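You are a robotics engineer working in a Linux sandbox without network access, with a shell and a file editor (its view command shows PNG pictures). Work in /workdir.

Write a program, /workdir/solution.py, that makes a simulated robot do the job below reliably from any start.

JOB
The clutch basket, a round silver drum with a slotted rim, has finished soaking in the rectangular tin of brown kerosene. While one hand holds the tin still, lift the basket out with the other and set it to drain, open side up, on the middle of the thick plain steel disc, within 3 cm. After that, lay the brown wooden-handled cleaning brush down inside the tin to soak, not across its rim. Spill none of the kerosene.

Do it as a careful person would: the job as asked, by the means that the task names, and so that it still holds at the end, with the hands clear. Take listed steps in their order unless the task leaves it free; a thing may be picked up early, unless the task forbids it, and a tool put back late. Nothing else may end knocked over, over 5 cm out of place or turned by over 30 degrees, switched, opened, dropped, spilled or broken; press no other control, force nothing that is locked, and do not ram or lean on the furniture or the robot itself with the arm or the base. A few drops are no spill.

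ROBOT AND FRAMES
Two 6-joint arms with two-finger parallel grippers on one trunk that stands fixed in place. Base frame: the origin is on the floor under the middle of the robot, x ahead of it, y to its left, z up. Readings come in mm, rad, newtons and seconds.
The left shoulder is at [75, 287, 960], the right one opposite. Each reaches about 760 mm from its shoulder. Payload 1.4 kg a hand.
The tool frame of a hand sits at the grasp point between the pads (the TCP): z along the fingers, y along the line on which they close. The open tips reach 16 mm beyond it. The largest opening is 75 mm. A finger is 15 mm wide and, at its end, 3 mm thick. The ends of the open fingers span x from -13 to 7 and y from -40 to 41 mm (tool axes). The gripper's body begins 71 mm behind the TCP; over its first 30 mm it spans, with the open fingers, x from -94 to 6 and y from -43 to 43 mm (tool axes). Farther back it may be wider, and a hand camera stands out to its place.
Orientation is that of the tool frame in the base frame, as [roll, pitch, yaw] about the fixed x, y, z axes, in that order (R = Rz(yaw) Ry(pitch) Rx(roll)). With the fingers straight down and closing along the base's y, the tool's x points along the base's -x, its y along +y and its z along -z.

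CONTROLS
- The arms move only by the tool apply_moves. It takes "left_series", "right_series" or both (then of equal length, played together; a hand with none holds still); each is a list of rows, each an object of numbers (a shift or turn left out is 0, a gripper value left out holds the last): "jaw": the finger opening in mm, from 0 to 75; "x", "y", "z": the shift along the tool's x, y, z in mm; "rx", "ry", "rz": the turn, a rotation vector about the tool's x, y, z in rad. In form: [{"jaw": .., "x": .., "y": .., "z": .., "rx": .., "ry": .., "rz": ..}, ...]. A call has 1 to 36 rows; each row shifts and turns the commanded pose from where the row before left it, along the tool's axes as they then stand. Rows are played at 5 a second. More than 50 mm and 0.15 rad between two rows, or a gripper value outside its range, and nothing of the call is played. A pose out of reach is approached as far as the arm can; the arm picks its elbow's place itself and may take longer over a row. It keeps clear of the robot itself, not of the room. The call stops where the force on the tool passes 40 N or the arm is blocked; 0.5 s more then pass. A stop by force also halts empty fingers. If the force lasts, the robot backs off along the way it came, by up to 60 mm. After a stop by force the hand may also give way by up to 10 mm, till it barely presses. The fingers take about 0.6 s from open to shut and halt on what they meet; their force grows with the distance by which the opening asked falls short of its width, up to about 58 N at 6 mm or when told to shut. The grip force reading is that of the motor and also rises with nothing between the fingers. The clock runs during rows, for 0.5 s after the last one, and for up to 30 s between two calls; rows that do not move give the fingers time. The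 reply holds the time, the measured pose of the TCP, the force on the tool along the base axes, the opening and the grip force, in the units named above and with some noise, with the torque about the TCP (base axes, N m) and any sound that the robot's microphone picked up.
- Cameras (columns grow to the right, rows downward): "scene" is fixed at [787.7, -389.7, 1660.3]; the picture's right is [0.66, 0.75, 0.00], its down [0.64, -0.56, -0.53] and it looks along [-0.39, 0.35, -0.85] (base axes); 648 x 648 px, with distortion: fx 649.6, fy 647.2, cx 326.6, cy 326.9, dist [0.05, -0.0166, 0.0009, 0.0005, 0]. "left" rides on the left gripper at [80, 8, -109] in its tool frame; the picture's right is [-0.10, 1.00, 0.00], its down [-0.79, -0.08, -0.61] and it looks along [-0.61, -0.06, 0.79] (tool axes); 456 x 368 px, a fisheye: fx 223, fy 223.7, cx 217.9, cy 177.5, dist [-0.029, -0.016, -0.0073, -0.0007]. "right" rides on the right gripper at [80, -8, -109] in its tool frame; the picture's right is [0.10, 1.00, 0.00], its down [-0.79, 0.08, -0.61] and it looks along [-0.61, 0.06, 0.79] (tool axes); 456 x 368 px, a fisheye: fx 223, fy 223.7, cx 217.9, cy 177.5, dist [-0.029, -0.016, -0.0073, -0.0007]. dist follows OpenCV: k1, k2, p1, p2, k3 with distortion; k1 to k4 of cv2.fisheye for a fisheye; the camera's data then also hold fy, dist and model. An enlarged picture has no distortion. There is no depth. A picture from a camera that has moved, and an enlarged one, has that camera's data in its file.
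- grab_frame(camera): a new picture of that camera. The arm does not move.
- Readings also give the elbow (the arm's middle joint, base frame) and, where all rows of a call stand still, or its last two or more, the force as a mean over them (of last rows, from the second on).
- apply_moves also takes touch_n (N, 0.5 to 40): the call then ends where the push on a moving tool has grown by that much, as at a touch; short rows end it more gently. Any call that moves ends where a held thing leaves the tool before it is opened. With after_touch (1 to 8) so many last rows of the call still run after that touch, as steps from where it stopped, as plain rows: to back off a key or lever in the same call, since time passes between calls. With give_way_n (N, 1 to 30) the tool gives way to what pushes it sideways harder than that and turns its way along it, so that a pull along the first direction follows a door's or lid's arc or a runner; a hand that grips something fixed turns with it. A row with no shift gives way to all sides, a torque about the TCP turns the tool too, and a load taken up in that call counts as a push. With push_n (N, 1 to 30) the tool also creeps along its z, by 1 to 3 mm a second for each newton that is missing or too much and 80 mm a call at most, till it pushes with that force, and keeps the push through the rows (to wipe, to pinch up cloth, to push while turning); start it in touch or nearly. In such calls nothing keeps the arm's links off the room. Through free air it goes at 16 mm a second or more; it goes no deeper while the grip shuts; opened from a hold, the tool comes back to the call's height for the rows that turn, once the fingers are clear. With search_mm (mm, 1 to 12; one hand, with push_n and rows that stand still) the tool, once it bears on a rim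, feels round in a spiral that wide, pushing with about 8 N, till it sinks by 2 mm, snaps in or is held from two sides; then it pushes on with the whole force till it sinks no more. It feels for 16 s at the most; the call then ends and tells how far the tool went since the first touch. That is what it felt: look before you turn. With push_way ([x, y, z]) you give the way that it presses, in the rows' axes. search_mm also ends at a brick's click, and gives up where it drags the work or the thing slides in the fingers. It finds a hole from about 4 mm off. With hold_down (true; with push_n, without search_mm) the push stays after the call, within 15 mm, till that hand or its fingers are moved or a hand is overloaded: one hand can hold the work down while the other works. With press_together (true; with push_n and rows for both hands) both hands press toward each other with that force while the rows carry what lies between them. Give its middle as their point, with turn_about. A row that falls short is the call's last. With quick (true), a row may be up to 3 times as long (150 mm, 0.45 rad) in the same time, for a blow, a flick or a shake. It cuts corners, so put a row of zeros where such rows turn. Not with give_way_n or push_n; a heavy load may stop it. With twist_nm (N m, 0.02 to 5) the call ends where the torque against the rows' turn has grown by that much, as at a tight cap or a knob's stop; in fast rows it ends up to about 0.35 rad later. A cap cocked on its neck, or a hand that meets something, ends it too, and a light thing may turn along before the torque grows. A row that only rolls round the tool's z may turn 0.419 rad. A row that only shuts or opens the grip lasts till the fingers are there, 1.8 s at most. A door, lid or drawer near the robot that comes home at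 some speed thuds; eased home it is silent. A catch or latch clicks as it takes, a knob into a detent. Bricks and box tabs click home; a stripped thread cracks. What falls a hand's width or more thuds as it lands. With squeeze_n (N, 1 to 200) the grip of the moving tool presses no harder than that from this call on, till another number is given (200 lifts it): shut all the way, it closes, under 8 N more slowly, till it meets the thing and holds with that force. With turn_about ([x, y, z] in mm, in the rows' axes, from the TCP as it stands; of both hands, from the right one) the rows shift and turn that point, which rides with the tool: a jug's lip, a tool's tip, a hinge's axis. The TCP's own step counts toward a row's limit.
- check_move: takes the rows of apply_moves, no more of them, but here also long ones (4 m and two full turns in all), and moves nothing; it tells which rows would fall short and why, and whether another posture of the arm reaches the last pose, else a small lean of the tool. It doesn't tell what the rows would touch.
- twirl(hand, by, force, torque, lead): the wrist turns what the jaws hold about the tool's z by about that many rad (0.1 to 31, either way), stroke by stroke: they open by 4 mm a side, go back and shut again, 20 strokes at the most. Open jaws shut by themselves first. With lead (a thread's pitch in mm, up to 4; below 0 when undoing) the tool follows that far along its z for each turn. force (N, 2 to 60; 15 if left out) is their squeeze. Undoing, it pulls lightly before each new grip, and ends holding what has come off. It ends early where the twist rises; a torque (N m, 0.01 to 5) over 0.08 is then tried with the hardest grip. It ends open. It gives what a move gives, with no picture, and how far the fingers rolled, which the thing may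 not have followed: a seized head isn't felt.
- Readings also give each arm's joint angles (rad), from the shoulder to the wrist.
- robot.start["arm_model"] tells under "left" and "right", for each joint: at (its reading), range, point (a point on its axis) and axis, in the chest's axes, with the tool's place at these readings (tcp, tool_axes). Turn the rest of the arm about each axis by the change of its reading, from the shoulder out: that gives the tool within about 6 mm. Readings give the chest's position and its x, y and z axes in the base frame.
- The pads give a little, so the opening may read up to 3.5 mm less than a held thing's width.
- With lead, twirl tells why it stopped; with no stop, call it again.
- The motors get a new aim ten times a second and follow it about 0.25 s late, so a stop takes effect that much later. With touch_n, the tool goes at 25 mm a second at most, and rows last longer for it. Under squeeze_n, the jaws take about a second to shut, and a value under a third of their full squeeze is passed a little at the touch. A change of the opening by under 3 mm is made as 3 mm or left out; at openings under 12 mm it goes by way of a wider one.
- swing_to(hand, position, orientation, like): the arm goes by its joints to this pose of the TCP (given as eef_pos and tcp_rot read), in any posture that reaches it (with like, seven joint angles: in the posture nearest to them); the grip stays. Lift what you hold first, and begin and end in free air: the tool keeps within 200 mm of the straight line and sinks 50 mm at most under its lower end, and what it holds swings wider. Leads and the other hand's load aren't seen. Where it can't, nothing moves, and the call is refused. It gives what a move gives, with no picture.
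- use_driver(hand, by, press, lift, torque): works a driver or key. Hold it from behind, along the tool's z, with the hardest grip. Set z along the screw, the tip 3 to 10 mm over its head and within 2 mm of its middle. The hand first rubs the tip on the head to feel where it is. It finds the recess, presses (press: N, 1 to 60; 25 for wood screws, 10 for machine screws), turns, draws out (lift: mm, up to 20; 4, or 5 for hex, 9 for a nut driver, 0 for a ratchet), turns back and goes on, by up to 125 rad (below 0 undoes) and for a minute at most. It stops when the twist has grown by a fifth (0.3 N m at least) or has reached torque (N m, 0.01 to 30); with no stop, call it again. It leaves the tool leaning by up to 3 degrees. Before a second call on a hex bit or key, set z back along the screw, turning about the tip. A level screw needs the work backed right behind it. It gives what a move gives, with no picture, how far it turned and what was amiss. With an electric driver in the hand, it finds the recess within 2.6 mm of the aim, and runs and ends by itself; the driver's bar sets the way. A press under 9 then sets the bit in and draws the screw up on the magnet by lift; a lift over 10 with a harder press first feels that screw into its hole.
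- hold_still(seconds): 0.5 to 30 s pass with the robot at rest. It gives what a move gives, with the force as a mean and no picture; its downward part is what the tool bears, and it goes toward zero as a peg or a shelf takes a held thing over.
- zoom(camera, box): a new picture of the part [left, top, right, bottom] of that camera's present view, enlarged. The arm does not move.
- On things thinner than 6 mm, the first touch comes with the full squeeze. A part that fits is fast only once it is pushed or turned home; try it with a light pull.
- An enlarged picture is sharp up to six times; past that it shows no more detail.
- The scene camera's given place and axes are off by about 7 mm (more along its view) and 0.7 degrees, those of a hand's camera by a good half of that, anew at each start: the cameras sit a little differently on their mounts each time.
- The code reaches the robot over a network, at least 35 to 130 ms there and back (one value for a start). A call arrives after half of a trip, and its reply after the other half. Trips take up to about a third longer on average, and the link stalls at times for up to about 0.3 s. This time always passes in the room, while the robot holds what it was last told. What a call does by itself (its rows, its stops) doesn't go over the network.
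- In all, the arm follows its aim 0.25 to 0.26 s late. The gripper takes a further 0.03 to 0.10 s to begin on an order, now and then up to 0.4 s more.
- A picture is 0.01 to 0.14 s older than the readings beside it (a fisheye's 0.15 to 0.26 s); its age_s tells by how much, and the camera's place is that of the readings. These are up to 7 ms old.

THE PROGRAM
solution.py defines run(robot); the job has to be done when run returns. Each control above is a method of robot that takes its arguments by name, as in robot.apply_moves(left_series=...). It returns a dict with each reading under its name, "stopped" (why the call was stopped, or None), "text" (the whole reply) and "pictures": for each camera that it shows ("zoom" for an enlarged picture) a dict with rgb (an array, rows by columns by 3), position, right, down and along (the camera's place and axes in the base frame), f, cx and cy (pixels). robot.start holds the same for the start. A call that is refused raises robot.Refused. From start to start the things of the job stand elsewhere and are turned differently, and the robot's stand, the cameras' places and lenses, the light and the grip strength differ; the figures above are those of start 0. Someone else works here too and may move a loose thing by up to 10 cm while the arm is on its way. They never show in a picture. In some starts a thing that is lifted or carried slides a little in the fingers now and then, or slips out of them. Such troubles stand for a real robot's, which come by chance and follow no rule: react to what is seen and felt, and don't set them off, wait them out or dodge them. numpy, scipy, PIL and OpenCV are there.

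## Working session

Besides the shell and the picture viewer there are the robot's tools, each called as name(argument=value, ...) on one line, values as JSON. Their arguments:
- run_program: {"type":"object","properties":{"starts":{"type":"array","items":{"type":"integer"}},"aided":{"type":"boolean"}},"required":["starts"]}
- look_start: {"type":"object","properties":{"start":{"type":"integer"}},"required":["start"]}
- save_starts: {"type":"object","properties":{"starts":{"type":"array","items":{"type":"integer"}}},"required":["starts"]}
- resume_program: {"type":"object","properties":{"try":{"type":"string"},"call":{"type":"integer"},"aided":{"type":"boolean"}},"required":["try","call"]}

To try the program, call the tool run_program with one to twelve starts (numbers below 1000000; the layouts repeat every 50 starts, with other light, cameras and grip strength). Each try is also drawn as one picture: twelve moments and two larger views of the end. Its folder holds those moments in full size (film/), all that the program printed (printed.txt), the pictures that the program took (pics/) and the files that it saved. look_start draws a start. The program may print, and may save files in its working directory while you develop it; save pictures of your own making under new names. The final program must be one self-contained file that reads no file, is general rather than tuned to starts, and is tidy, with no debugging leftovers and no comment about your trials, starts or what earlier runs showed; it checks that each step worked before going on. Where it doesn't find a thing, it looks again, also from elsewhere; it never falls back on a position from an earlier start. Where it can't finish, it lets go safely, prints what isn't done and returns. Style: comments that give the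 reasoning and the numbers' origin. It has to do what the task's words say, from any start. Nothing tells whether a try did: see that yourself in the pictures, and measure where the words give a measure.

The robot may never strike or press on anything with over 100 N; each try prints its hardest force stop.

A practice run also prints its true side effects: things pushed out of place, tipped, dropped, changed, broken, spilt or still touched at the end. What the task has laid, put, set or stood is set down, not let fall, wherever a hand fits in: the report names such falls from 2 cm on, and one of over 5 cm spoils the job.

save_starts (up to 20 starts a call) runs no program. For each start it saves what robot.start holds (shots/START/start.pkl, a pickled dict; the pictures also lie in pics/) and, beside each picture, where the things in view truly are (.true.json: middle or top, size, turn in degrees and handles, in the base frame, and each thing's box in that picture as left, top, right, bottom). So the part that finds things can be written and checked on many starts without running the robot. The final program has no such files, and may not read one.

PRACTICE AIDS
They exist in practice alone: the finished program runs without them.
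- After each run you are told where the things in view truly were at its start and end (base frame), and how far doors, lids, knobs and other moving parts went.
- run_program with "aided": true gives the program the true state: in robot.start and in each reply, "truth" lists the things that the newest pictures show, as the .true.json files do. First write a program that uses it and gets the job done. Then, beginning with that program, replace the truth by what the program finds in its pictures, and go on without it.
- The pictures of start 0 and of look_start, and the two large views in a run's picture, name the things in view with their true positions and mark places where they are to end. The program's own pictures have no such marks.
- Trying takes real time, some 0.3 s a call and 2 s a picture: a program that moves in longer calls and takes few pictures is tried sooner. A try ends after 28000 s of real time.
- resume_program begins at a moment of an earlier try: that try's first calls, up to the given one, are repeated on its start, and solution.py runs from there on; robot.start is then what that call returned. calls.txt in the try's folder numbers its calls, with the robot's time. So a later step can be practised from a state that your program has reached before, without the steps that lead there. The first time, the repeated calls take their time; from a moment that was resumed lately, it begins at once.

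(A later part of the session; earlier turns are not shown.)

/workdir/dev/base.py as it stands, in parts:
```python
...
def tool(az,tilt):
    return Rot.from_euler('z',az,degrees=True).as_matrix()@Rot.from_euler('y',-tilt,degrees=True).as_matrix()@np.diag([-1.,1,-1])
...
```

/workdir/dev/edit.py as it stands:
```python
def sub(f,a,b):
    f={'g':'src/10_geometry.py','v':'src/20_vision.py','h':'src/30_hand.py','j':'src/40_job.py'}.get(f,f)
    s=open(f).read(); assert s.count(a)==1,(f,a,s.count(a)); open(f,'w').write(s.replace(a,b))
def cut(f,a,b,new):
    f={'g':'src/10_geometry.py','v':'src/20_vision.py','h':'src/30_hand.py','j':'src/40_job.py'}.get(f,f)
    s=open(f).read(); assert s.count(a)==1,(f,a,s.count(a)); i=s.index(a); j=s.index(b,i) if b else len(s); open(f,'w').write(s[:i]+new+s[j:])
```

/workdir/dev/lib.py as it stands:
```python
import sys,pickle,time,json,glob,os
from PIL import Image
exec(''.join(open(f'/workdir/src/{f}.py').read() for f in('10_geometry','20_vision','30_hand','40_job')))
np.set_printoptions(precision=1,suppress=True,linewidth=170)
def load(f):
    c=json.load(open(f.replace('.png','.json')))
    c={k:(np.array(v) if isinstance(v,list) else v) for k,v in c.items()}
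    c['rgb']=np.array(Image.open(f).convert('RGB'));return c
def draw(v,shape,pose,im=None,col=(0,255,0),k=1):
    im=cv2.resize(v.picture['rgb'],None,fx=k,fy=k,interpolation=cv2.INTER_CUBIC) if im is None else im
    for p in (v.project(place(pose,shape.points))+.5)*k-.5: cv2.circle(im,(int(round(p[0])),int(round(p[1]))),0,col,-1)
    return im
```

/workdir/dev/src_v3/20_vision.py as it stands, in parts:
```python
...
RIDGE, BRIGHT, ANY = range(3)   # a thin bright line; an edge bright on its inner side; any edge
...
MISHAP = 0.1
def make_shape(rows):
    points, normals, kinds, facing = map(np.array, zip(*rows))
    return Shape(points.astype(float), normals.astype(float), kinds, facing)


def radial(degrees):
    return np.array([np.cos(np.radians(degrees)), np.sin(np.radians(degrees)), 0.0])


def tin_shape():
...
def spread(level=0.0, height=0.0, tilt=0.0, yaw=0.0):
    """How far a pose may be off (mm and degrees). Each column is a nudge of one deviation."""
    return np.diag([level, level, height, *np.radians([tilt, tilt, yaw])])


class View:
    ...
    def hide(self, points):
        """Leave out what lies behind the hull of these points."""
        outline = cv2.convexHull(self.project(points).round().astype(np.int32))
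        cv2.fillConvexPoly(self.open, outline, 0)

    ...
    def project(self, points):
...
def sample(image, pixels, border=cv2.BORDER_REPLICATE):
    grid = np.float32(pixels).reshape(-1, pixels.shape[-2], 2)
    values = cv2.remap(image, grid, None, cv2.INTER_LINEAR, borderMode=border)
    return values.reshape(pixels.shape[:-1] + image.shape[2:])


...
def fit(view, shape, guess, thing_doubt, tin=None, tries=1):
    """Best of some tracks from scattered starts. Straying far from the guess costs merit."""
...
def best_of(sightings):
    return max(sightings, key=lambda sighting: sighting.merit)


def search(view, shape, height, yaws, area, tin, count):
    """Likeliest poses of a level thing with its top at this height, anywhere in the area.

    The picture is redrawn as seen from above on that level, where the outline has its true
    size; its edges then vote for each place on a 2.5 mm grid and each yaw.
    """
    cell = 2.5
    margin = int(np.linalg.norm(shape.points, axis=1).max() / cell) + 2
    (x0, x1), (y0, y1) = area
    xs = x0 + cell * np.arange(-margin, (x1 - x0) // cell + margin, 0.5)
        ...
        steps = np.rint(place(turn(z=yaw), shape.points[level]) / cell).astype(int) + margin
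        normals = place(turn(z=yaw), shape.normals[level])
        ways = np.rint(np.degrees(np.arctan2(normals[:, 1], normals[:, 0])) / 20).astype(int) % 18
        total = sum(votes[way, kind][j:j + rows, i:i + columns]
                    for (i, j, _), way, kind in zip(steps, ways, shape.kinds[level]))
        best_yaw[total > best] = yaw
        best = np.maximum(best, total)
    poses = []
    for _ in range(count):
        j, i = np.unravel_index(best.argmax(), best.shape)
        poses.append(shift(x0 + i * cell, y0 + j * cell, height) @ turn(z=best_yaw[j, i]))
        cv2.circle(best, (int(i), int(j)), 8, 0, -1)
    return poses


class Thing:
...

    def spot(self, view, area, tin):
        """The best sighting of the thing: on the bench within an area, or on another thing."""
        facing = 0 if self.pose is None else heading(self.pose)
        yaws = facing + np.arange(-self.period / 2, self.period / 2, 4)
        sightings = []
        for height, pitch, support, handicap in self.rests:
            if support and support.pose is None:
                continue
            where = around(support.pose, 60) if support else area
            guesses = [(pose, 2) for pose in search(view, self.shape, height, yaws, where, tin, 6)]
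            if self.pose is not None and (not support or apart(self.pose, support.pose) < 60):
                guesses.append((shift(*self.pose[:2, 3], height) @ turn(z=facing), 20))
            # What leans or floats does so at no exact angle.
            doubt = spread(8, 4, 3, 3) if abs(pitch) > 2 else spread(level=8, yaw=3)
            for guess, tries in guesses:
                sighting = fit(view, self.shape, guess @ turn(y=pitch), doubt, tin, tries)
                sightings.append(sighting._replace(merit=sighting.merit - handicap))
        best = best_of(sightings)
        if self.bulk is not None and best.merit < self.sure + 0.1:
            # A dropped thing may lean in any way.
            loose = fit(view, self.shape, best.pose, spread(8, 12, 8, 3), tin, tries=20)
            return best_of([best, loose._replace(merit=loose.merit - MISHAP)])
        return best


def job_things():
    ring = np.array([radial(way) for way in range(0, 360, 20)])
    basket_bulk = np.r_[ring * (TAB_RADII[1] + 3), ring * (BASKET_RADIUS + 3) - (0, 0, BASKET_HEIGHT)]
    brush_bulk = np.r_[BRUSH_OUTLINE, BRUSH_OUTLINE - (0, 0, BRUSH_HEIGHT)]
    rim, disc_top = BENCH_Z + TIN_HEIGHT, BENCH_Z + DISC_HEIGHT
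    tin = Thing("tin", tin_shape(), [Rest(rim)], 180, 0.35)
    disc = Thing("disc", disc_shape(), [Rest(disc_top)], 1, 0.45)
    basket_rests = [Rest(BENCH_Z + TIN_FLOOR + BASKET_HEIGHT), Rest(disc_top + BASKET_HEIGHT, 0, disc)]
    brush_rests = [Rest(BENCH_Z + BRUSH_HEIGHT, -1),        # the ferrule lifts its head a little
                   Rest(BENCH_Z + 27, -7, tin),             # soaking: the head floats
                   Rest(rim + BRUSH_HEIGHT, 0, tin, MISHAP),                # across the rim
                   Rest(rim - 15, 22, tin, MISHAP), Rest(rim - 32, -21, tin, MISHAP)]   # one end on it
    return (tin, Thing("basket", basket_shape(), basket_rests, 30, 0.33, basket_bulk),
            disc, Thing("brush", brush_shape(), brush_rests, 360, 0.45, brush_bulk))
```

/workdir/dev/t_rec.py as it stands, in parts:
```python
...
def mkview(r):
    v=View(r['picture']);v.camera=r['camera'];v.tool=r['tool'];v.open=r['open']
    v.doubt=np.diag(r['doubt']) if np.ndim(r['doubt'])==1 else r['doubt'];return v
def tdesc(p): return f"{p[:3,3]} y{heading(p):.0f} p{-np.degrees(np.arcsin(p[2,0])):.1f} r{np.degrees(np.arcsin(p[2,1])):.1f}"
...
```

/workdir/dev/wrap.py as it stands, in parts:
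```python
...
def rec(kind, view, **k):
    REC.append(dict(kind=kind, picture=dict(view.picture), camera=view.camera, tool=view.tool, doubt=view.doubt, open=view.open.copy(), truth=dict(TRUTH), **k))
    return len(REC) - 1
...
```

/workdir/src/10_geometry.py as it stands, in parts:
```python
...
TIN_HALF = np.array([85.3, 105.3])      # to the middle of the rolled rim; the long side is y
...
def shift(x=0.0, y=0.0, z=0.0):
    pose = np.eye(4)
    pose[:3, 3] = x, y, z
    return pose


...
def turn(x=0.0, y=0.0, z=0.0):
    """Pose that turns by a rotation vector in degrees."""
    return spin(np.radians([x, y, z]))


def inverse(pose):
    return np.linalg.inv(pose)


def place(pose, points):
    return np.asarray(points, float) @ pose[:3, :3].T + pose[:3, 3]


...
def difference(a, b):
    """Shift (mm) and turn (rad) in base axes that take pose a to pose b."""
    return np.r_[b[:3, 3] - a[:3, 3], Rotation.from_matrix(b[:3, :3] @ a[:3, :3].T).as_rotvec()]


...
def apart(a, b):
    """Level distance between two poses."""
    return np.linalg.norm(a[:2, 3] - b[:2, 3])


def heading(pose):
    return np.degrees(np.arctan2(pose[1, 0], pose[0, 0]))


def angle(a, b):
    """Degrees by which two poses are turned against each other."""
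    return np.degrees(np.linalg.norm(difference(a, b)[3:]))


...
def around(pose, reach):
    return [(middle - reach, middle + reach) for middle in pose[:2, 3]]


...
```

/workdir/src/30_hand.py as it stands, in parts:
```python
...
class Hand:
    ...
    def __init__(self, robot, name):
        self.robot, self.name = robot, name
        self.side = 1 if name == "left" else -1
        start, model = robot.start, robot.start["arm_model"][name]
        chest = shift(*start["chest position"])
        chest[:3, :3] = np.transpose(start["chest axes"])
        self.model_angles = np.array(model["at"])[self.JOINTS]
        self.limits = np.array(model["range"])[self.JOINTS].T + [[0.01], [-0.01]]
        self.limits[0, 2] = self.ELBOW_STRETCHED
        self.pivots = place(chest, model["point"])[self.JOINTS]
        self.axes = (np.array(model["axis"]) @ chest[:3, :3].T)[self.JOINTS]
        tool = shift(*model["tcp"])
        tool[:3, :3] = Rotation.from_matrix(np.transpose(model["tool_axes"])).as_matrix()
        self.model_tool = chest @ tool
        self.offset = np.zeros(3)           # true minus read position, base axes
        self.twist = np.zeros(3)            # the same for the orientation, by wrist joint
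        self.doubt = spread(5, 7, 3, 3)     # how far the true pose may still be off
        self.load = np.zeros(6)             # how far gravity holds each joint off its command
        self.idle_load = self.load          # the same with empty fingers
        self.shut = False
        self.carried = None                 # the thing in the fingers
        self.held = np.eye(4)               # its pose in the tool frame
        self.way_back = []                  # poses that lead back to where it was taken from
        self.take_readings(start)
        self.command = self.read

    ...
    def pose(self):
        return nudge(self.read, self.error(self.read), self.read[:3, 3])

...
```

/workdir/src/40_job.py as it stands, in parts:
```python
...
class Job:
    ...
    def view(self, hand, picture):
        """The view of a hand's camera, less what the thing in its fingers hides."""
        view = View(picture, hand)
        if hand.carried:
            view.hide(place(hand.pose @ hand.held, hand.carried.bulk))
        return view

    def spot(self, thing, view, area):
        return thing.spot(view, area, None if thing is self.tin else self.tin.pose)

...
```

View /workdir/dev/a.png

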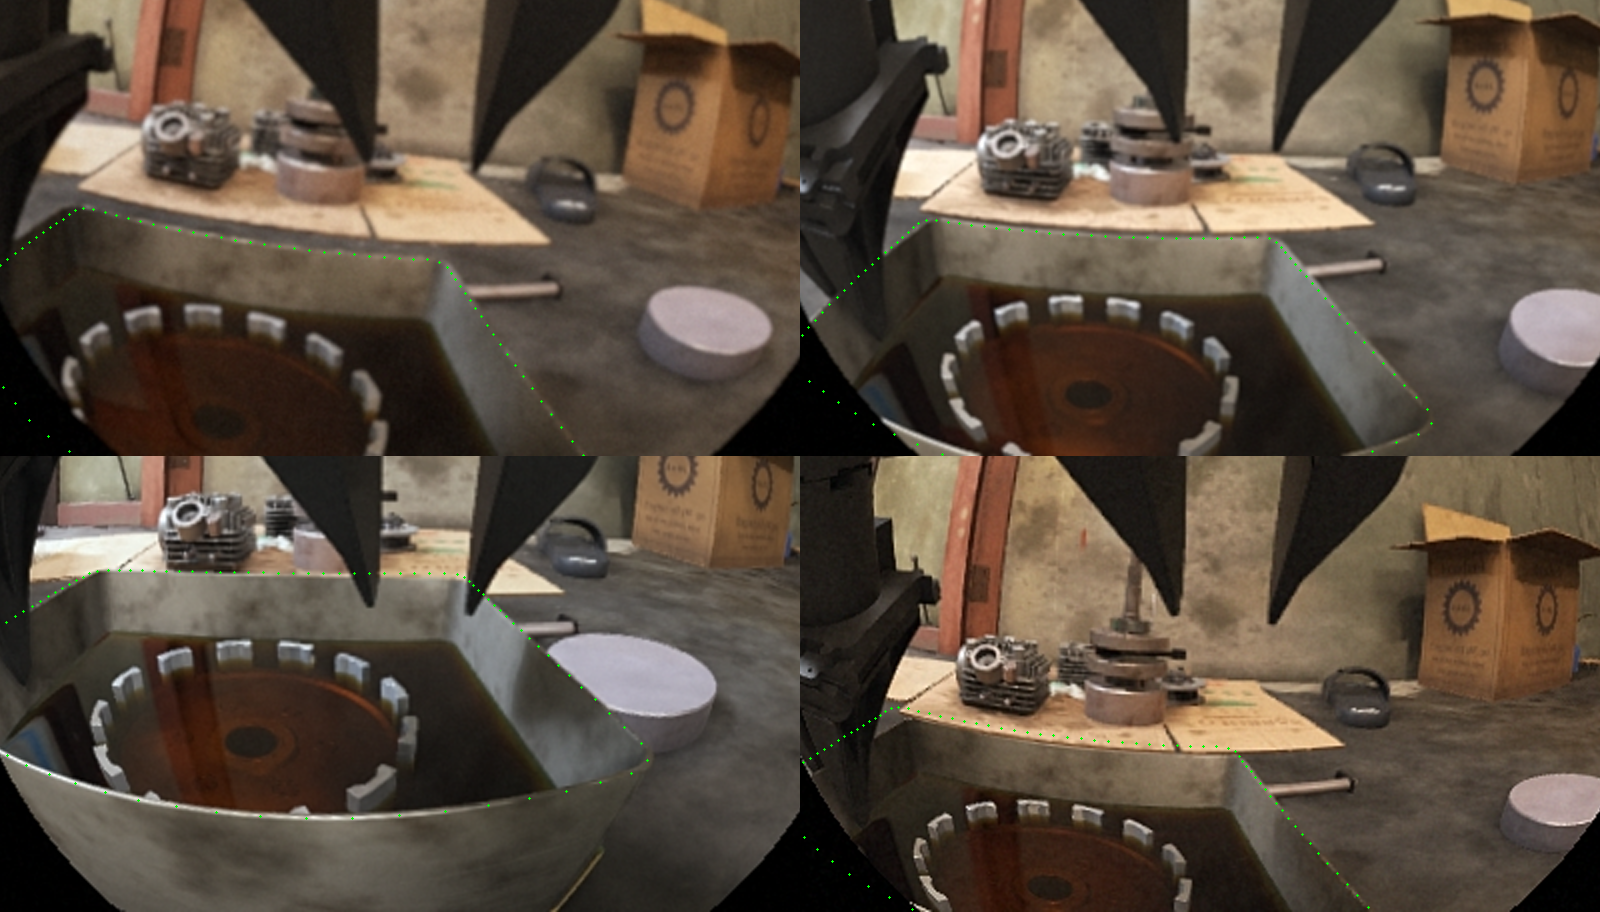

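```bash
cd /workdir && cat > dev/x.py <<'E'
from t_rec import *
import collections
TT=pickle.load(open('dev/tin_truth.pkl','rb'));res=collections.defaultdict(list);cache={}
a,b=TIN_HALF-1.3
for f,n,old,m,p in TT:
    if m<.42: continue
    if f not in cache: cache={f:pickle.load(open(f,'rb'))}
    r=cache[f][n];v=mkview(r);B=r['truth'].get('basket');inside=B is not None and abs(B['centre'][2]-785)<4
    out=[]
    for nrm,pts in (((-1,0,0),[(a,y,0) for y in np.linspace(-70,70,15)]),((0,1,0),[(x,-b,0) for x in np.linspace(-60,60,13)]),((0,-1,0),[(x,b,0) for x in np.linspace(-60,60,13)])):
        P=place(p,pts);N=p[:3,:3]@nrm;s=v.camera[:3,3]-P.mean(0)
        if s@N/np.linalg.norm(s)<.3: out.append(np.nan);continue
        zs=np.arange(-60,-15,.5);Q=P[:,None]+zs[:,None]*p[:3,2];c=sample(v.colour,v.project(Q));g=(c[...,1]+c[...,2])/2
        d=np.median(g[:,3:]-g[:,:-3],0);out.append(zs[d.argmax()]+.75)
    res[f[5:-8],inside].append(out)
for k in sorted(res,key=lambda k:k[1]): print(k,np.nanmedian(res[k],0),len(res[k]))
E
python3 dev/x.py 2>/dev/null
```

```text
('013_start1', False) [-43.8 -40.2   nan] 4
('013_start13', False) [-44.8 -42.2   nan] 1
('013_start17', False) [-43.2 -42.2   nan] 3
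('015_start1', False) [-42.2 -17.2 -46.2] 1
('015_start11', False) [-45.2 -42.8 -44.2] 3
('015_start12', False) [-44.2 -40.2   nan] 3
('015_start2', False) [-43.2 -41.8   nan] 1
('015_start27', False) [-45.8 -40.2   nan] 3
('015_start3', False) [-43.8 -41.2   nan] 2
('015_start30', False) [-41.8 -40.8   nan] 3
('015_start32', False) [-42.8 -41.2   nan] 3
('019_start10', False) [-43.2 -40.8   nan] 3
('019_start18', False) [-41.2 -42.2   nan] 1
('019_start20', False) [-42.2 -40.8   nan] 3
('019_start22', False) [-44.8 -42.2   nan] 3
('019_start24', False) [-48.8 -44.2   nan] 1
('019_start28', False) [-42.8 -41.8   nan] 3
('019_start29', False) [-43.2 -39.8   nan] 3
('019_start35', False) [-41.8 -40.8   nan] 3
('019_start37', False) [-43.8 -41.8   nan] 3
('013_start1', True) [-36.8 -36.8 -39.8] 4
('013_start13', True) [-37.8 -35.8   nan] 3
('013_start17', True) [-36.8 -35.8 -39.2] 3
('013_start2', True) [-36.2 -35.2 -53. ] 5
('015_start1', True) [-36.2 -36.8 -39.5] 7
('015_start11', True) [-37.8 -37.2 -41.2] 5
('015_start12', True) [-36.5 -35.2 -26.2] 4
('015_start2', True) [-37.2 -35.2   nan] 3
('015_start27', True) [-37.8 -35.2   nan] 3
('015_start3', True) [-35.5 -35.2   nan] 2
('015_start30', True) [-35.2 -35.2   nan] 3
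('015_start32', True) [-36.8 -35.8 -38.8] 3
('019_start1', True) [-35.8 -37.8 -40.8] 4
('019_start10', True) [-36.5 -35.5 -55.5] 4
('019_start15', True) [-36.  -36.2 -39.2] 4
('019_start18', True) [-36.8 -34.8 -39.8] 3
('019_start20', True) [-36.8 -36.  -38.8] 4
('019_start21', True) [-36.8 -37.2 -40.2] 6
('019_start22', True) [-38.8 -36.2 -39.8] 4
('019_start24', True) [-41.2 -37.    nan] 2
('019_start28', True) [-36.2 -35.5 -39.8] 4
('019_start29', True) [-36.8 -36.2 -41.2] 3
('019_start35', True) [-38.8 -35.8   nan] 2
('019_start37', True) [-37.8 -35.8   nan] 2
```

```bash
cd /workdir && cat > dev/x.py <<'E'
from t_rec import *
TT=pickle.load(open('dev/tin_truth.pkl','rb'));cache={}
def tin2(level,n=1):
    s=tin_shape();rows=list(zip(*s));a,b=TIN_HALF-1.3
    for sign in (-1,1):
        rows+=[((sign*a,y,level),(-sign,0,0),BRIGHT,1) for y in np.linspace(12-b,b-12,int(24*n))]
        rows+=[((x,sign*b,level),(0,-sign,0),BRIGHT,1) for x in np.linspace(12-a,a-12,int(20*n))]
    return make_shape(rows)
rows=[]
for f,n,old,m,p in TT:
    if f not in cache: cache={f:pickle.load(open(f,'rb'))}
    r=cache[f][n];v=mkview(r);B=r['truth'].get('basket');inside=B is not None and abs(B['centre'][2]-785)<4
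    out=[]
    for shape in (tin_shape(),tin2(-36.5 if inside else -42.5)):
        v.doubt=spread(2,4,1,1)
        b=fit(v,shape,p,spread(level=8,yaw=3),None,8);q=v.tool@inverse(b.tool)@b.pose
        wrong=[fit(v,shape,g,spread(level=8,yaw=3),None,2) for g in (search(v,tin_shape(),835,np.arange(-90,90,4),around(p,130),None,6) if not out else G)] 
        if not out: G=[w.pose for w in wrong]
        wrong=[w.merit for w in wrong if apart(w.pose,b.pose)>20 or abs((heading(w.pose)-heading(b.pose)+90)%180-90)>10]
        out+=[b.merit,max(wrong+[0])]
    rows.append(out)
    if out[2]<.36 or out[3]>.3: print(f[5:-8],n,np.array(out)*100,difference(p,q)*[1,1,1,57,57,57])
rows=np.array(rows);print(np.percentile(rows,[0,2,10,50,90,98,100],axis=0)*100)
E
time python3 dev/x.py
```

```text
013_start1 5 [51.1 38.2 64.1 34.3] [-0.2 -0.   0.4 -0.1  0.  -0. ]
013_start1 7 [47.6 28.5 53.6 33.9] [ 0.6  0.6 -0.5 -0.1 -0.3 -0.1]
013_start1 14 [51.6 43.4 62.  35.3] [-0.5 -0.   0.9 -0.1 -0.1 -0.1]
013_start13 4 [63.3 39.1 69.8 39.5] [-0.  -0.1 -0.9 -0.5  0.5 -0.1]
013_start13 5 [61.8 41.1 68.8 40.1] [-0.  -0.2 -0.6 -0.3  0.4 -0.2]
013_start13 6 [57.3 42.5 65.5 36.6] [-0.  -0.2 -0.2 -0.5  0.2 -0.2]
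013_start13 7 [21.   9.6 34.5  7. ] [-4.1  2.6  1.5  0.3  0.1 -0.1]
013_start13 11 [30.7 26.8 32.8 28.8] [-0.5  5.7  0.2  0.7  0.4  0.7]
013_start13 18 [59.2 40.5 63.7 37.5] [-0.1 -0.2 -0.8 -0.3  0.4 -0.3]
013_start13 24 [30.8 27.3 21.1 17.8] [-1.   0.4  0.7 -0.   0.  -0.3]
013_start13 27 [13.2 18.4  9.5 12.4] [ 0.  -0.2 -0.1 -0.  -0.  -0.2]
013_start17 4 [59.5 40.  69.1 36.5] [-0.  -0.1 -0.3 -0.2  0.2 -0.1]
013_start17 5 [57.8 41.7 65.6 34.6] [-0.3 -0.1  0.3 -0.4  0.3 -0.1]
013_start17 8 [33.6 26.2 21.7 21.8] [ 4.6  0.9 -4.9 -0.4  0.1 -0.3]
013_start17 13 [63.7 39.3 70.1 39.2] [-0.1 -0.  -0.1  0.1  0.1 -0. ]
013_start17 18 [61.  44.5 59.6 41.4] [ 0.1 -1.3 -2.9 -0.6  0.9 -0.1]
013_start17 19 [63.6 43.5 66.6 35.3] [-0.1 -0.   0.8 -0.5  0.2 -0.1]
013_start2 4 [62.8 41.9 73.1 30.6] [-0.5 -0.   0.6 -0.   0.3 -0. ]
013_start2 5 [62.1 44.3 72.4 39.2] [-0.3 -0.   0.4 -0.2  0.1 -0. ]
013_start2 6 [54.7 44.9 63.  36.3] [-1.3  0.   1.6 -0.3  0.5 -0.1]
013_start2 9 [29.9 24.8 34.5 19.3] [ 1.2  2.1 -0.1  0.2 -0.5  0.3]
013_start2 11 [52.3 36.7 50.9 38.1] [ 0.4 -0.  -0.3 -0.1 -0.2  0.1]
013_start2 15 [55.  44.9 50.5 42.6] [ 0.5 -0.1 -0.3  0.1 -0.1  0.1]
015_start1 5 [50.1 37.7 63.9 37.5] [-0.3 -0.   0.4 -0.2  0.1 -0. ]
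015_start1 6 [47.7 35.8 52.9 31.2] [ 1.7 -0.2 -2.6  0.2  0.3  0.1]
015_start1 7 [44.4 26.9 51.9 35. ] [ 0.5  0.4 -0.4  0.  -0.2 -0.1]
015_start1 11 [42.3 34.8 38.3 30.8] [ 0.7 -0.9 -0.7 -0.3 -0.  -0.9]
015_start1 33 [44.5 31.7 51.  38.7] [ 0.6  1.  -0.5  0.  -0.2 -0.1]
015_start1 35 [65.6 45.8 59.3 46.2] [ 0.3  0.  -0.4 -0.1 -0.2 -0.1]
015_start11 4 [69.7 43.8 71.9 38.7] [-0.2 -0.1 -0.5 -0.2  0.7 -0.1]
015_start11 5 [67.8 44.1 69.5 44.6] [-0.3 -0.1 -0.8  0.1  1.3 -0.1]
015_start11 6 [62.7 42.6 69.3 38.7] [-0.2 -0.   0.3 -0.2  0.3 -0. ]
015_start11 7 [50.5 34.4 55.9 36.8] [ 1.8 -0.  -2.4 -0.2 -0.5 -0.1]
015_start11 9 [44.6 31.5 52.8 37.7] [ 0.2  0.7 -0.4  0.   0.1 -0. ]
015_start11 11 [32.7 26.9 33.2 24.9] [ 0.6  0.6 -1.8  0.3  0.7  0.3]
015_start11 17 [68.8 42.1 67.3 33.5] [-0.2 -0.1 -1.  -0.2  0.7 -0.1]
015_start11 22 [45.  33.7 26.7 20.7] [ 0.1 -0.1 -0.2 -0.1  0.  -0.1]
015_start11 23 [54.6 35.8 51.1 44.8] [-0.1 -1.9 -0.2 -0.  -0.  -0. ]
015_start12 4 [58.1 52.8 67.3 40.4] [-0.4 -0.1  0.4 -0.1  0.1 -0.1]
015_start12 5 [60.  43.  70.2 38. ] [-0.3  0.   0.5 -0.1  0.1 -0.1]
015_start12 6 [50.8 41.6 57.3 35. ] [-1.5 -0.1 -0.1 -0.2  1.5 -0.2]
015_start12 7 [64.3 44.5 57.2 49. ] [-0.1 -0.  -0.1 -0.1  0.2 -0.1]
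015_start12 9 [38.  27.9 50.  33.1] [ 0.3  0.4 -0.2  0.2 -0.2  0.1]
015_start12 11 [25.8 21.2 18.8 16.1] [ 0.1  2.5 -0.1  0.1 -0.   0.3]
015_start12 19 [60.  47.9 70.1 40.4] [-0.1 -0.   0.3 -0.1 -0.  -0. ]
015_start12 32 [56.3 38.9 54.5 44.5] [-0.2 -0.6  0.1 -0.6  0.5 -0.2]
015_start12 34 [56.  37.5 56.6 30.6] [-0.3 -0.4  0.  -0.4  0.5 -0.2]
015_start2 4 [61.7 40.  72.1 32.9] [-0.5 -0.   0.6 -0.1  0.3 -0. ]
015_start2 5 [59.3 43.4 70.6 37.6] [-0.1 -0.   0.2 -0.1  0.1 -0. ]
015_start2 6 [56.8 47.1 64.4 37.2] [-1.  -0.   1.3 -0.3  0.4 -0.1]
015_start2 9 [29.  24.9 35.4 22.7] [ 1.7  4.  -0.6  0.2 -0.4  0.5]
015_start2 15 [25.4 11.  35.5  9.3] [ 0.8 -0.6 -0.2  0.3 -0.4  0.6]
015_start2 23 [58.7 40.6 68.2 39.1] [-0.  -0.1 -0.  -0.1  0.  -0. ]
015_start27 4 [58.8 42.4 66.3 36.3] [-0.1 -0.2 -0.4 -0.8  0.4 -0.1]
015_start27 5 [60.9 39.6 64.  31.4] [-0.2 -0.2 -1.5 -0.3  1.1 -0.1]
015_start27 6 [56.9 42.8 65.4 33.7] [-0.3 -0.   0.5 -0.2  0.2 -0.1]
015_start27 7 [33.4 25.2 42.3 37.6] [ 0.1  0.9 -0.4  0.1  0.3 -0.4]
015_start27 11 [29.4 22.3 24.8 22.3] [-0.7 -1.8  0.3  0.2  0.1  0.2]
015_start27 19 [65.5 41.3 64.9 31.6] [-0.2 -0.1 -1.1 -0.2  0.9 -0.2]
015_start27 29 [54.5 39.  51.9 38.1] [-0.  -1.  -2.7 -0.6  1.2 -0.1]
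015_start27 30 [58.7 42.7 57.3 40.1] [-0.1 -0.4 -0.9 -0.9  0.8 -0. ]
015_start3 4 [53.3 40.7 66.4 34.5] [ 0.6 -0.3 -0.8 -0.4 -0.2 -0.2]
015_start3 5 [45.3 40.5 58.5 32.6] [ 0.2 -0.2  0.3 -0.4 -0.3 -0.1]
015_start3 6 [33.3 32.  27.5 23.9] [ 7.4 -8.8 -3.2 -0.8 -0.4  0.3]
015_start3 8 [39.  32.3 41.1 36.2] [ 2.8 -0.7 -1.4 -0.  -0.1  0.4]
015_start3 10 [28.8 12.1 33.2  8.3] [ 0.  -0.  -0.   0.1 -0.   0. ]
015_start3 12 [21.  11.9 29.9  9. ] [-5.7 -1.  -1.2  0.1  0.5 -0.4]
015_start3 22 [54.9 37.1 64.2 35.2] [ 0.3 -0.1 -0.3 -0.2 -0.1 -0.1]
015_start30 5 [57.1 42.6 69.7 40.2] [-0.1 -0.1  0.2 -0.2  0.  -0.1]
015_start30 6 [51.  46.  61.1 37.4] [-0.3 -0.1  0.8 -0.2 -0.2 -0.1]
015_start30 9 [25.6 10.  35.8 10.3] [ 2.1  4.  -6.   0.2  2.1  0.3]
015_start30 11 [23.  20.  31.  13.6] [-1.5  2.8  1.3  0.6  0.1  0.8]
015_start30 17 [57.6 41.7 67.4 36.2] [ 0.1 -0.1 -0.  -0.2 -0.1 -0.1]
015_start30 29 [56.4 39.8 60.4 36.3] [-0.2 -0.2  1.2 -0.7 -0.1 -0.1]
015_start32 4 [60.7 40.6 70.5 37.2] [ 0.  -0.1 -0.4 -0.3  0.1 -0.1]
015_start32 5 [57.7 42.6 65.9 34.1] [-0.1 -0.1  0.3 -0.3  0.1 -0.1]
015_start32 8 [49.3 37.  55.6 39.5] [ 0.5  0.8 -1.   0.2 -0.3  0.2]
015_start32 16 [66.3 40.5 72.9 39.4] [-0.  -0.  -0.1  0.   0.1 -0. ]
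015_start32 28 [60.2 43.3 50.4 35.6] [ 0.  -0.   0.2 -0.2  0.   0. ]
015_start32 29 [63.6 41.4 65.  33.1] [-0.2 -0.   0.8 -0.5  0.  -0.1]
019_start1 4 [45.4 36.8 59.9 30.3] [-0.5 -0.1  0.8 -0.2  0.  -0.1]
019_start1 5 [45.6 33.7 53.  30.2] [ 1.2 -0.1 -1.9  0.2  0.2  0.1]
019_start1 6 [43.  25.  50.9 33.5] [ 0.8  0.4 -0.4 -0.1 -0.4 -0.1]
019_start1 10 [38.7 26.7 48.4 39.1] [ 0.4  0.5 -0.2 -0.  -0.3  0.1]
019_start1 16 [38.1 30.5 47.3 41.4] [ 2.   0.5 -0.6 -0.  -0.1  0. ]
019_start1 18 [43.4 25.7 49.9 32.2] [ 0.8  0.4 -0.5  0.  -0.5  0.1]
019_start10 4 [60.6 37.5 70.1 35.3] [ 0.2 -0.1 -0.4 -0.3 -0.  -0.1]
019_start10 5 [53.6 43.7 61.9 33.2] [-0.4  0.   0.9 -0.2  0.1 -0.1]
019_start10 6 [63.4 44.3 60.9 48.7] [ 0.1 -0.  -0.2 -0.1 -0.1 -0.1]
019_start10 18 [63.9 42.2 71.6 39.7] [ 0.  -0.1 -0.3 -0.2  0.1 -0.1]
019_start10 37 [58.3 38.7 53.7 31.4] [-0.  -1.  -1.9 -0.6  1.1 -0.2]
019_start10 38 [59.9 39.8 62.9 34.6] [-0.2 -0.3  0.6 -0.7 -0.  -0.2]
019_start15 4 [50.2 36.3 64.  34.1] [-0.7 -0.2  0.9 -0.3  0.2 -0.2]
019_start15 5 [56.3 41.8 68.5 38.1] [-0.2 -0.   0.3 -0.1 -0.  -0. ]
019_start15 6 [48.  37.7 54.1 32.2] [-1.6 -0.2 -0.  -0.4  1.4 -0.2]
019_start15 19 [25.3 23.6 16.9 19. ] [ 0.  -0.2 -0.   0.  -0.   0.1]
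019_start18 4 [50.3 36.  64.7 30.9] [ 0.2 -0.2 -0.2 -0.5 -0.1 -0. ]
019_start18 5 [45.  41.6 56.2 34.7] [-0.6 -0.   1.2 -0.4  0.1 -0.1]
019_start18 6 [41.9 27.8 50.3 30.2] [ 0.1  0.5 -0.5 -0.   0.1  0. ]
019_start18 8 [42.3 34.6 51.1 37.1] [-0.3  0.9  0.1  0.3  0.5  0.1]
019_start18 12 [31.9 25.  45.1 37.6] [ 0.   0.7 -0.1  0.   0.2 -0.1]
019_start18 24 [53.9 39.2 64.  32.1] [ 0.1 -0.1  0.  -0.2 -0.2 -0.1]
019_start20 4 [49.1 36.1 60.1 33.7] [-0.1 -0.2 -0.2 -0.4  0.2 -0.1]
019_start20 5 [52.3 36.1 65.3 33.9] [ 0.1 -0.1 -0.1 -0.2 -0.1 -0.1]
019_start20 6 [49.2 43.  60.1 32.5] [ 0.2 -0.1  0.2 -0.3 -0.4 -0. ]
019_start20 9 [42.5 26.4 50.3 35.7] [-0.5  0.7  0.1  0.5  0.6  0.2]
019_start20 11 [28.6 23.6 34.6 17.2] [-0.2  1.1 -0.5  0.4  0.6  0.3]
019_start20 28 [55.8 39.2 56.2 35.5] [-0.2 -0.   1.1 -0.7  0.2 -0.1]
019_start21 4 [64.  41.2 66.7 42.9] [-0.3 -0.5 -1.3 -0.4  1.  -0.3]
019_start21 5 [64.7 41.5 67.7 42.6] [-0.2 -0.3 -1.8 -0.5  1.2 -0.2]
019_start21 6 [61.3 41.4 67.6 35.8] [ 0.  -0.1 -0.1 -0.3  0.1 -0.1]
019_start21 9 [44.  32.8 51.9 37.3] [-0.2  1.2  0.3  0.3  0.2  0.1]
019_start21 33 [42.6 28.  52.6 31.8] [-0.1  0.4  0.2  0.2 -0.  -0.1]
019_start22 4 [53.9 41.4 61.9 34.5] [-0.5 -0.1 -0.2 -0.1  0.9 -0.1]
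019_start22 5 [60.7 40.2 63.6 38.6] [-0.2 -0.1 -1.  -0.2  0.9 -0.1]
019_start22 6 [53.5 41.3 63.2 36.6] [-0.2 -0.   0.5 -0.2  0.3 -0. ]
019_start22 7 [43.7 27.9 49.2 32. ] [ 0.4  0.9 -1.3  0.1  0.3  0.1]
019_start22 9 [31.3 28.  32.7 24.6] [ 1.3 -0.3 -2.4 -0.2  0.3 -0.1]
019_start22 15 [59.  41.6 62.4 30.7] [-0.2 -0.1 -0.5 -0.3  0.6 -0.1]
019_start22 20 [49.6 39.1 49.6 37.9] [ 0.1 -1.3 -4.  -0.3  1.3 -0.2]
019_start22 21 [58.6 42.1 57.5 33.4] [-0.1 -0.   0.4 -0.4  0.4  0. ]
019_start24 4 [59.9 42.5 55.  34.3] [ 0.2 -0.2 -2.1 -0.2  1.1 -0. ]
019_start24 5 [61.2 42.1 67.6 35.3] [-0.1 -0.1 -0.1 -0.4  0.3 -0.1]
019_start24 8 [35.  33.7 38.  38.2] [-0.   8.   1.1  0.  -0.1  0. ]
019_start24 10 [28.4 27.8 25.3 37.9] [ 0.3 -0.4 -0.4 -0.1 -0.1 -0.2]
019_start24 18 [67.8 44.5 60.  39.1] [ 0.2  0.1 -0.5  0.4  0.1  0.2]
019_start24 24 [34.2 31.2 22.4 26. ] [ 0.  -0.3 -0.2  0.  -0.  -0.1]
019_start24 27 [36.9 25.9 26.6 26.3] [-0.2  0.   0.2  0.1 -0.1  0.1]
019_start24 30 [39.6 27.  26.6 25.7] [-0.2  0.5  0.4  0.1 -0.   0.2]
019_start28 5 [61.7 42.2 72.  36.7] [ 0.1 -0.1 -0.  -0.2 -0.1 -0.1]
019_start28 6 [52.9 47.6 62.7 38.1] [-0.7  0.1  1.2 -0.3  0.1 -0.1]
019_start28 7 [52.6 26.2 58.4 31.5] [ 0.1  0.5 -0.5  0.1  0.   0. ]
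019_start28 9 [30.5 26.4 29.7 24.9] [ 1.6  2.5 -0.8 -0.3 -0.7 -0.3]
019_start28 17 [58.6 40.5 69.  35.5] [ 0.1 -0.1 -0.1 -0.1 -0.  -0.1]
019_start28 39 [61.9 40.2 58.8 31.8] [ 0.1 -1.3 -1.5 -0.5  0.3 -0.2]
019_start28 40 [62.2 39.8 64.8 32.5] [-0.1 -0.3  0.8 -0.7 -0.1 -0.1]
019_start29 4 [62.2 42.  70.8 35.1] [-0.2 -0.   0.  -0.1  0.4 -0.1]
019_start29 5 [56.9 44.  65.8 34. ] [-0.5 -0.   0.8 -0.3  0.3 -0.1]
019_start29 6 [45.5 35.3 56.9 35.5] [ 2.9 -0.7 -3.2 -0.1 -1.   0. ]
019_start29 8 [34.5 29.3 33.1 24. ] [ 0.6  0.7 -0.1  0.4 -0.3  0.3]
019_start29 14 [61.5 40.  69.3 34. ] [-0.2 -0.1 -0.  -0.1  0.3 -0.1]
019_start29 19 [51.8 36.4 49.7 36. ] [-0.1 -1.1 -1.7 -0.6  1.  -0.2]
019_start29 20 [56.8 41.  57.9 33. ] [-0.3 -0.2  1.1 -0.8  0.4 -0.3]
019_start35 4 [55.5 42.  68.  36.9] [-0.  -0.1  0.  -0.3  0.  -0.1]
019_start35 5 [47.5 37.3 54.6 31.1] [-1.8 -0.2 -0.1 -0.5  1.7 -0.3]
019_start35 14 [57.2 40.4 67.5 34.4] [ 0.1 -0.1  0.  -0.1 -0.  -0.1]
019_start35 19 [56.3 35.3 55.  31. ] [ 0.  -1.1 -1.1 -0.4  0.5 -0.2]
019_start35 20 [59.2 40.7 60.3 34.3] [-0.3 -0.1  1.6 -0.9  0.  -0.1]
019_start37 4 [64.2 40.4 71.1 36.4] [ 0.  -0.  -0.5 -0.3  0.3 -0.1]
019_start37 5 [55.5 39.2 65.  34.3] [-0.3 -0.1  0.3 -0.3  0.1 -0. ]
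019_start37 6 [34.8 24.4 49.1 33.5] [ 0.   0.2  0.   0.   0.1 -0.3]
019_start37 14 [69.1 42.2 73.9 38. ] [-0.1 -0.  -0.  -0.   0.2 -0.1]
019_start37 19 [56.  40.7 54.7 39.9] [-0.3 -1.1 -2.  -0.5  0.9 -0.3]
019_start37 20 [63.1 42.6 64.9 37.9] [-0.  -0.1  0.6 -0.4 -0.1 -0. ]
[[13.2  9.6  9.5  7. ]
 [23.3 11.  21.7  9.3]
 [29.5 22.5 34.5 18.5]
 [49.6 36.3 55.  33.1]
 [62.6 43.2 69.3 39.4]
 [67.7 46.  72.3 44.6]
 [69.7 52.8 73.9 49. ]]
real	1m28.196s
user	1m35.018s
sys	0m5.071s
```

```bash
cd /workdir && cp -r src dev/src_v4 && cat > dev/x.py <<'E'
from edit import *
# wider first doubt, as many starts as the doubt needs, moved things must fit better
sub('h',"self.doubt = spread(5, 7, 3, 3)     # how far the true pose may still be off","self.doubt = spread(5, 7, 4, 3)     # how far the true pose may still be off")
cut('v',"    def spot(self, view, area, tin):","def job_things():",'''    def spot(self, view, area, tin):
        """The best sighting of the thing: on the bench within an area, or on another thing."""
        facing = 0 if self.pose is None else heading(self.pose)
        yaws = facing + np.arange(-self.period / 2, self.period / 2, 4)
        # One track finds its way from about a degree off; a hand's tilt is unsure both ways.
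        tries = 10 + int(10 * np.degrees(view.doubt[3, 3]) ** 2)
        sightings = []
        for height, pitch, support, handicap in self.rests:
            if support and support.pose is None:
                continue
            where = around(support.pose, 60) if support else area
            guesses = [(pose, tries // 10) for pose in search(view, self.shape, height, yaws, where, tin)]
            if self.pose is not None and (not support or apart(self.pose, support.pose) < 60):
                guesses.append((shift(*self.pose[:2, 3], height) @ turn(z=facing), tries))
            # What leans or floats does so at no exact angle.
            doubt = spread(8, 4, 3, 3) if abs(pitch) > 2 else spread(level=8, yaw=3)
            for guess, count in guesses:
                sighting = fit(view, self.shape, guess @ turn(y=pitch), doubt, tin, count)
                cost = max(handicap, self.surprise(sighting.pose))
                sightings.append(sighting._replace(merit=sighting.merit - cost))
        best = best_of(sightings)
        if self.bulk is not None and best.merit < self.sure + 0.1:
            # A dropped thing may lean in any way.
            loose = fit(view, self.shape, best.pose, spread(8, 12, 8, 3), tin, tries=20)
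            return best_of([best, loose._replace(merit=loose.merit - MISHAP)])
        return best

    def surprise(self, pose):
        """Things are seldom moved, and clutter offers many other places: they must fit better.

        The cameras disagree by up to 30 mm and 10 degrees.
        """
        known = self.pose is not None and apart(pose, self.pose) < 30 and angle(pose, self.pose) < 20
        return 0 if known else MISHAP


''')
sub('v',"def search(view, shape, height, yaws, area, tin, count):\n    \"\"\"Likeliest poses","def search(view, shape, height, yaws, area, tin):\n    \"\"\"The six likeliest poses")
sub('v',"    for _ in range(count):\n        j, i","    for _ in range(6):\n        j, i")
E
python3 dev/x.py && cat > dev/wrong.py <<'E'
# merits of true fits, and of the best fit when the thing is not where it is expected (thing's hull masked / prior displaced)
from t_rec import *
import random,collections
random.seed(1);items=collections.defaultdict(list)
for f in sorted(glob.glob('runs/01[59]_*/rec.pkl')):
    for n,r in enumerate(pickle.load(open(f,'rb'))):
        T=r['truth'].get(r['name'])
        if r['kind']=='spot' and T and r['pose'] is not None and r['picture']['rgb'].shape[0]<600 and r['name']!='tin' and r['result'][0]>.35 and r['doubt'][3,3]<.03 and np.linalg.norm(r['result'][1][:2,3]-T['centre'][:2])<25: items[r['name']].append((f,n))
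for name,l in items.items():
    out=[]
    for f,n in sorted(random.sample(l,min(len(l),30))):
        r=pickle.load(open(f,'rb'))[n];things={t.name:t for t in job_things()};th=things[name];things['tin'].pose=r['tin'];v=mkview(r);p=r['result'][1]
        th.pose=p;true=th.spot(v,around(p,130),r['tin']).merit
        # expected 70 mm away: must be found where it is
        g=shift(*70*radial(random.uniform(0,360)))@p;th.pose=g;b=th.spot(v,around(g,130),r['tin']);found=b.merit if apart(b.pose,p)<15 else -b.merit
        v.hide(v.tool@inverse(r['result'][2])@p@np.c_[np.r_[th.shape.points*1.1,th.shape.points*1.1-(0,0,20)],np.ones(2*len(th.shape.points))].T) if 0 else v.hide(place(v.tool@inverse(r['result'][2])@p,np.r_[th.shape.points*1.15,th.shape.points*1.15-(0,0,20)]))
        out.append((true,found,th.spot(v,around(g,130),r['tin']).merit))
    print(name,len(out));print(np.sort(out,0)[[0,1,2,len(out)//2,-3,-2,-1]].T*100)
E
time python3 dev/wrong.py
```

```text
basket 30
[[ 26.5  47.9  51.8  62.2  76.7  77.1  78. ]
 [-18.   17.5  46.7  52.9  66.2  66.8  67.4]
 [  0.    0.    0.    3.2  12.   13.3  13.6]]
disc 30
[[39.1 41.3 41.7 62.9 77.6 79.7 82.8]
 [29.2 29.4 31.4 53.  67.7 69.5 72.9]
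 [ 0.   0.   0.   1.7  9.3 12.9 13.1]]
brush 30
[[ 53.5  53.9  57.1  68.9  76.9  78.5  79.2]
 [-49.5  47.8  48.6  59.5  66.7  68.2  69. ]
 [  5.1   5.1   5.9  23.   44.9  49.5  59.2]]
real	2m43.734s
user	2m44.207s
sys	0m4.023s
```

```bash
cd /workdir && cat > dev/x.py <<'E'
from t_rec import *
import random,collections
random.seed(2);l=[]
for f in sorted(glob.glob('runs/01[59]_*/rec.pkl')):
    for n,r in enumerate(pickle.load(open(f,'rb'))):
        T=r['truth'].get(r['name'])
        if r['name']=='brush' and r['kind']=='spot' and T and r['pose'] is not None and r['picture']['rgb'].shape[0]<600 and r['result'][0]>.35 and np.linalg.norm(r['result'][1][:2,3]-T['centre'][:2])<25: l.append((f,n))
ims=[]
for f,n in sorted(random.sample(l,45)):
    r=pickle.load(open(f,'rb'))[n];things={t.name:t for t in job_things()};th=things['brush'];things['tin'].pose=r['tin'];v=mkview(r);p=r['result'][1]
    g=shift(*70*radial(random.uniform(0,360)))@p;th.pose=g
    v.hide(place(v.tool@inverse(r['result'][2])@p,np.r_[th.shape.points*1.15,th.shape.points*1.15-(0,0,20)]))
    b=th.spot(v,around(g,130),r['tin'])
    if b.merit>.36:
        print(f,n,round(b.merit,2),tdesc(b.pose),'true',round(r['result'][0],2),tdesc(p))
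        ims.append((b.merit,draw(v,th.shape,v.tool@inverse(b.tool)@b.pose,k=1)[::-1,::-1]))
ims=[i for _,i in sorted(ims,key=lambda t:-t[0])][:6]
while len(ims)<6: ims.append(ims[0]*0)
Image.fromarray(np.vstack([np.hstack(ims[:3]),np.hstack(ims[3:])])).save('dev/a.png')
E
python3 dev/x.py
```

```text
runs/015_start12/rec.pkl 20 0.5 [622.4 -32.2 843.3] y121 p-21.3 r-9.8 true 0.87 [661.1 190.6 772.5] y175 p-1.0 r0.0
runs/015_start12/rec.pkl 21 0.43 [630.5 -25.6 843.6] y118 p-20.9 r-8.1 true 0.79 [662.2 191.  772.5] y175 p-1.0 r0.0
runs/015_start2/rec.pkl 32 0.6 [577.2 -42.2 861.3] y109 p-7.3 r0.1 true 0.71 [479.1 292.7 772.5] y-70 p-1.0 r0.0
runs/015_start2/rec.pkl 33 0.52 [585.1 -10.6 852.9] y-74 p4.7 r-14.7 true 0.72 [480.8 290.2 772.5] y-70 p-1.0 r0.0
runs/015_start27/rec.pkl 20 0.5 [449.8 -39.6 819.4] y-85 p23.3 r-0.9 true 0.57 [421.  223.6 772.5] y142 p-1.0 r0.0
runs/015_start27/rec.pkl 25 0.53 [539.2  42.2 842.9] y112 p-15.9 r-4.7 true 0.73 [482.5 276.7 772.5] y-71 p-1.0 r0.0
runs/015_start3/rec.pkl 28 0.48 [678.7  34.5 797.6] y102 p-16.7 r-3.7 true 0.64 [496.3 312.3 772.5] y-70 p-1.0 r0.0
runs/015_start30/rec.pkl 23 0.61 [572.3 -17.1 854.9] y106 p-7.5 r3.8 true 0.61 [474.5 274.1 772.5] y-70 p-1.0 r0.0
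runs/015_start30/rec.pkl 25 0.49 [573.6  40.5 846.8] y-66 p6.6 r-8.0 true 0.66 [476.5 272.7 772.5] y-71 p-1.0 r0.0
runs/015_start32/rec.pkl 18 0.49 [564.   32.4 841.8] y117 p-20.8 r-8.9 true 0.73 [458.3 271.6 772.5] y114 p-1.0 r0.0
runs/015_start32/rec.pkl 23 0.44 [588.9  65.1 848.2] y-68 p6.8 r-4.6 true 0.75 [483.3 270.7 772.5] y-71 p-1.0 r0.0
runs/019_start1/rec.pkl 42 0.44 [644.7 -98.9 851. ] y103 p-0.0 r2.1 true 0.8 [682.2 233.4 772.5] y105 p-1.0 r0.0
runs/019_start1/rec.pkl 43 0.53 [ 648.7 -101.6  861.3] y105 p-8.1 r0.9 true 0.78 [680.8 235.5 772.5] y106 p-1.0 r0.0
runs/019_start1/rec.pkl 44 0.61 [ 643.1 -102.4  854.6] y104 p-3.6 r-0.5 true 0.79 [681.3 236.3 772.5] y106 p-1.0 r0.0
runs/019_start1/rec.pkl 47 0.63 [ 651.9 -100.7  854.9] y105 p-4.2 r1.8 true 0.78 [653.7 220.2 772.5] y135 p-1.0 r0.0
runs/019_start10/rec.pkl 34 0.59 [629.    7.1 850.9] y109 p-3.0 r2.7 true 0.74 [484.4 342.4 772.5] y-71 p-1.0 r0.0
runs/019_start18/rec.pkl 29 0.56 [568.1  17.5 853.6] y110 p-2.6 r-4.7 true 0.66 [501.4 354.6 772.5] y-108 p-1.0 r0.0
runs/019_start20/rec.pkl 18 0.47 [525.8 -75.6 823.3] y-89 p25.6 r0.3 true 0.72 [486.7 177.6 772.5] y171 p-1.0 r0.0
runs/019_start20/rec.pkl 19 0.46 [519.5 -77.8 823.4] y-89 p27.7 r0.3 true 0.7 [486.7 175.9 772.5] y171 p-1.0 r0.0
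runs/019_start20/rec.pkl 24 0.61 [514.8 -30.9 855.4] y100 p-4.2 r-1.2 true 0.69 [475.9 208.  772.5] y-85 p-1.0 r0.0
runs/019_start28/rec.pkl 22 0.37 [786.1 101.1 778.9] y-106 p-3.9 r-19.1 true 0.66 [588.5 253.9 772.5] y-139 p-1.0 r0.0
runs/019_start28/rec.pkl 36 0.52 [507.2 -43.7 843.6] y-91 p6.0 r3.7 true 0.66 [487.9 301.2 772.5] y-85 p-1.0 r0.0
runs/019_start37/rec.pkl 15 0.53 [526.7 -42.8 859.8] y94 p-8.4 r4.4 true 0.65 [449.9 361.3 772.5] y-118 p-1.0 r0.0
```

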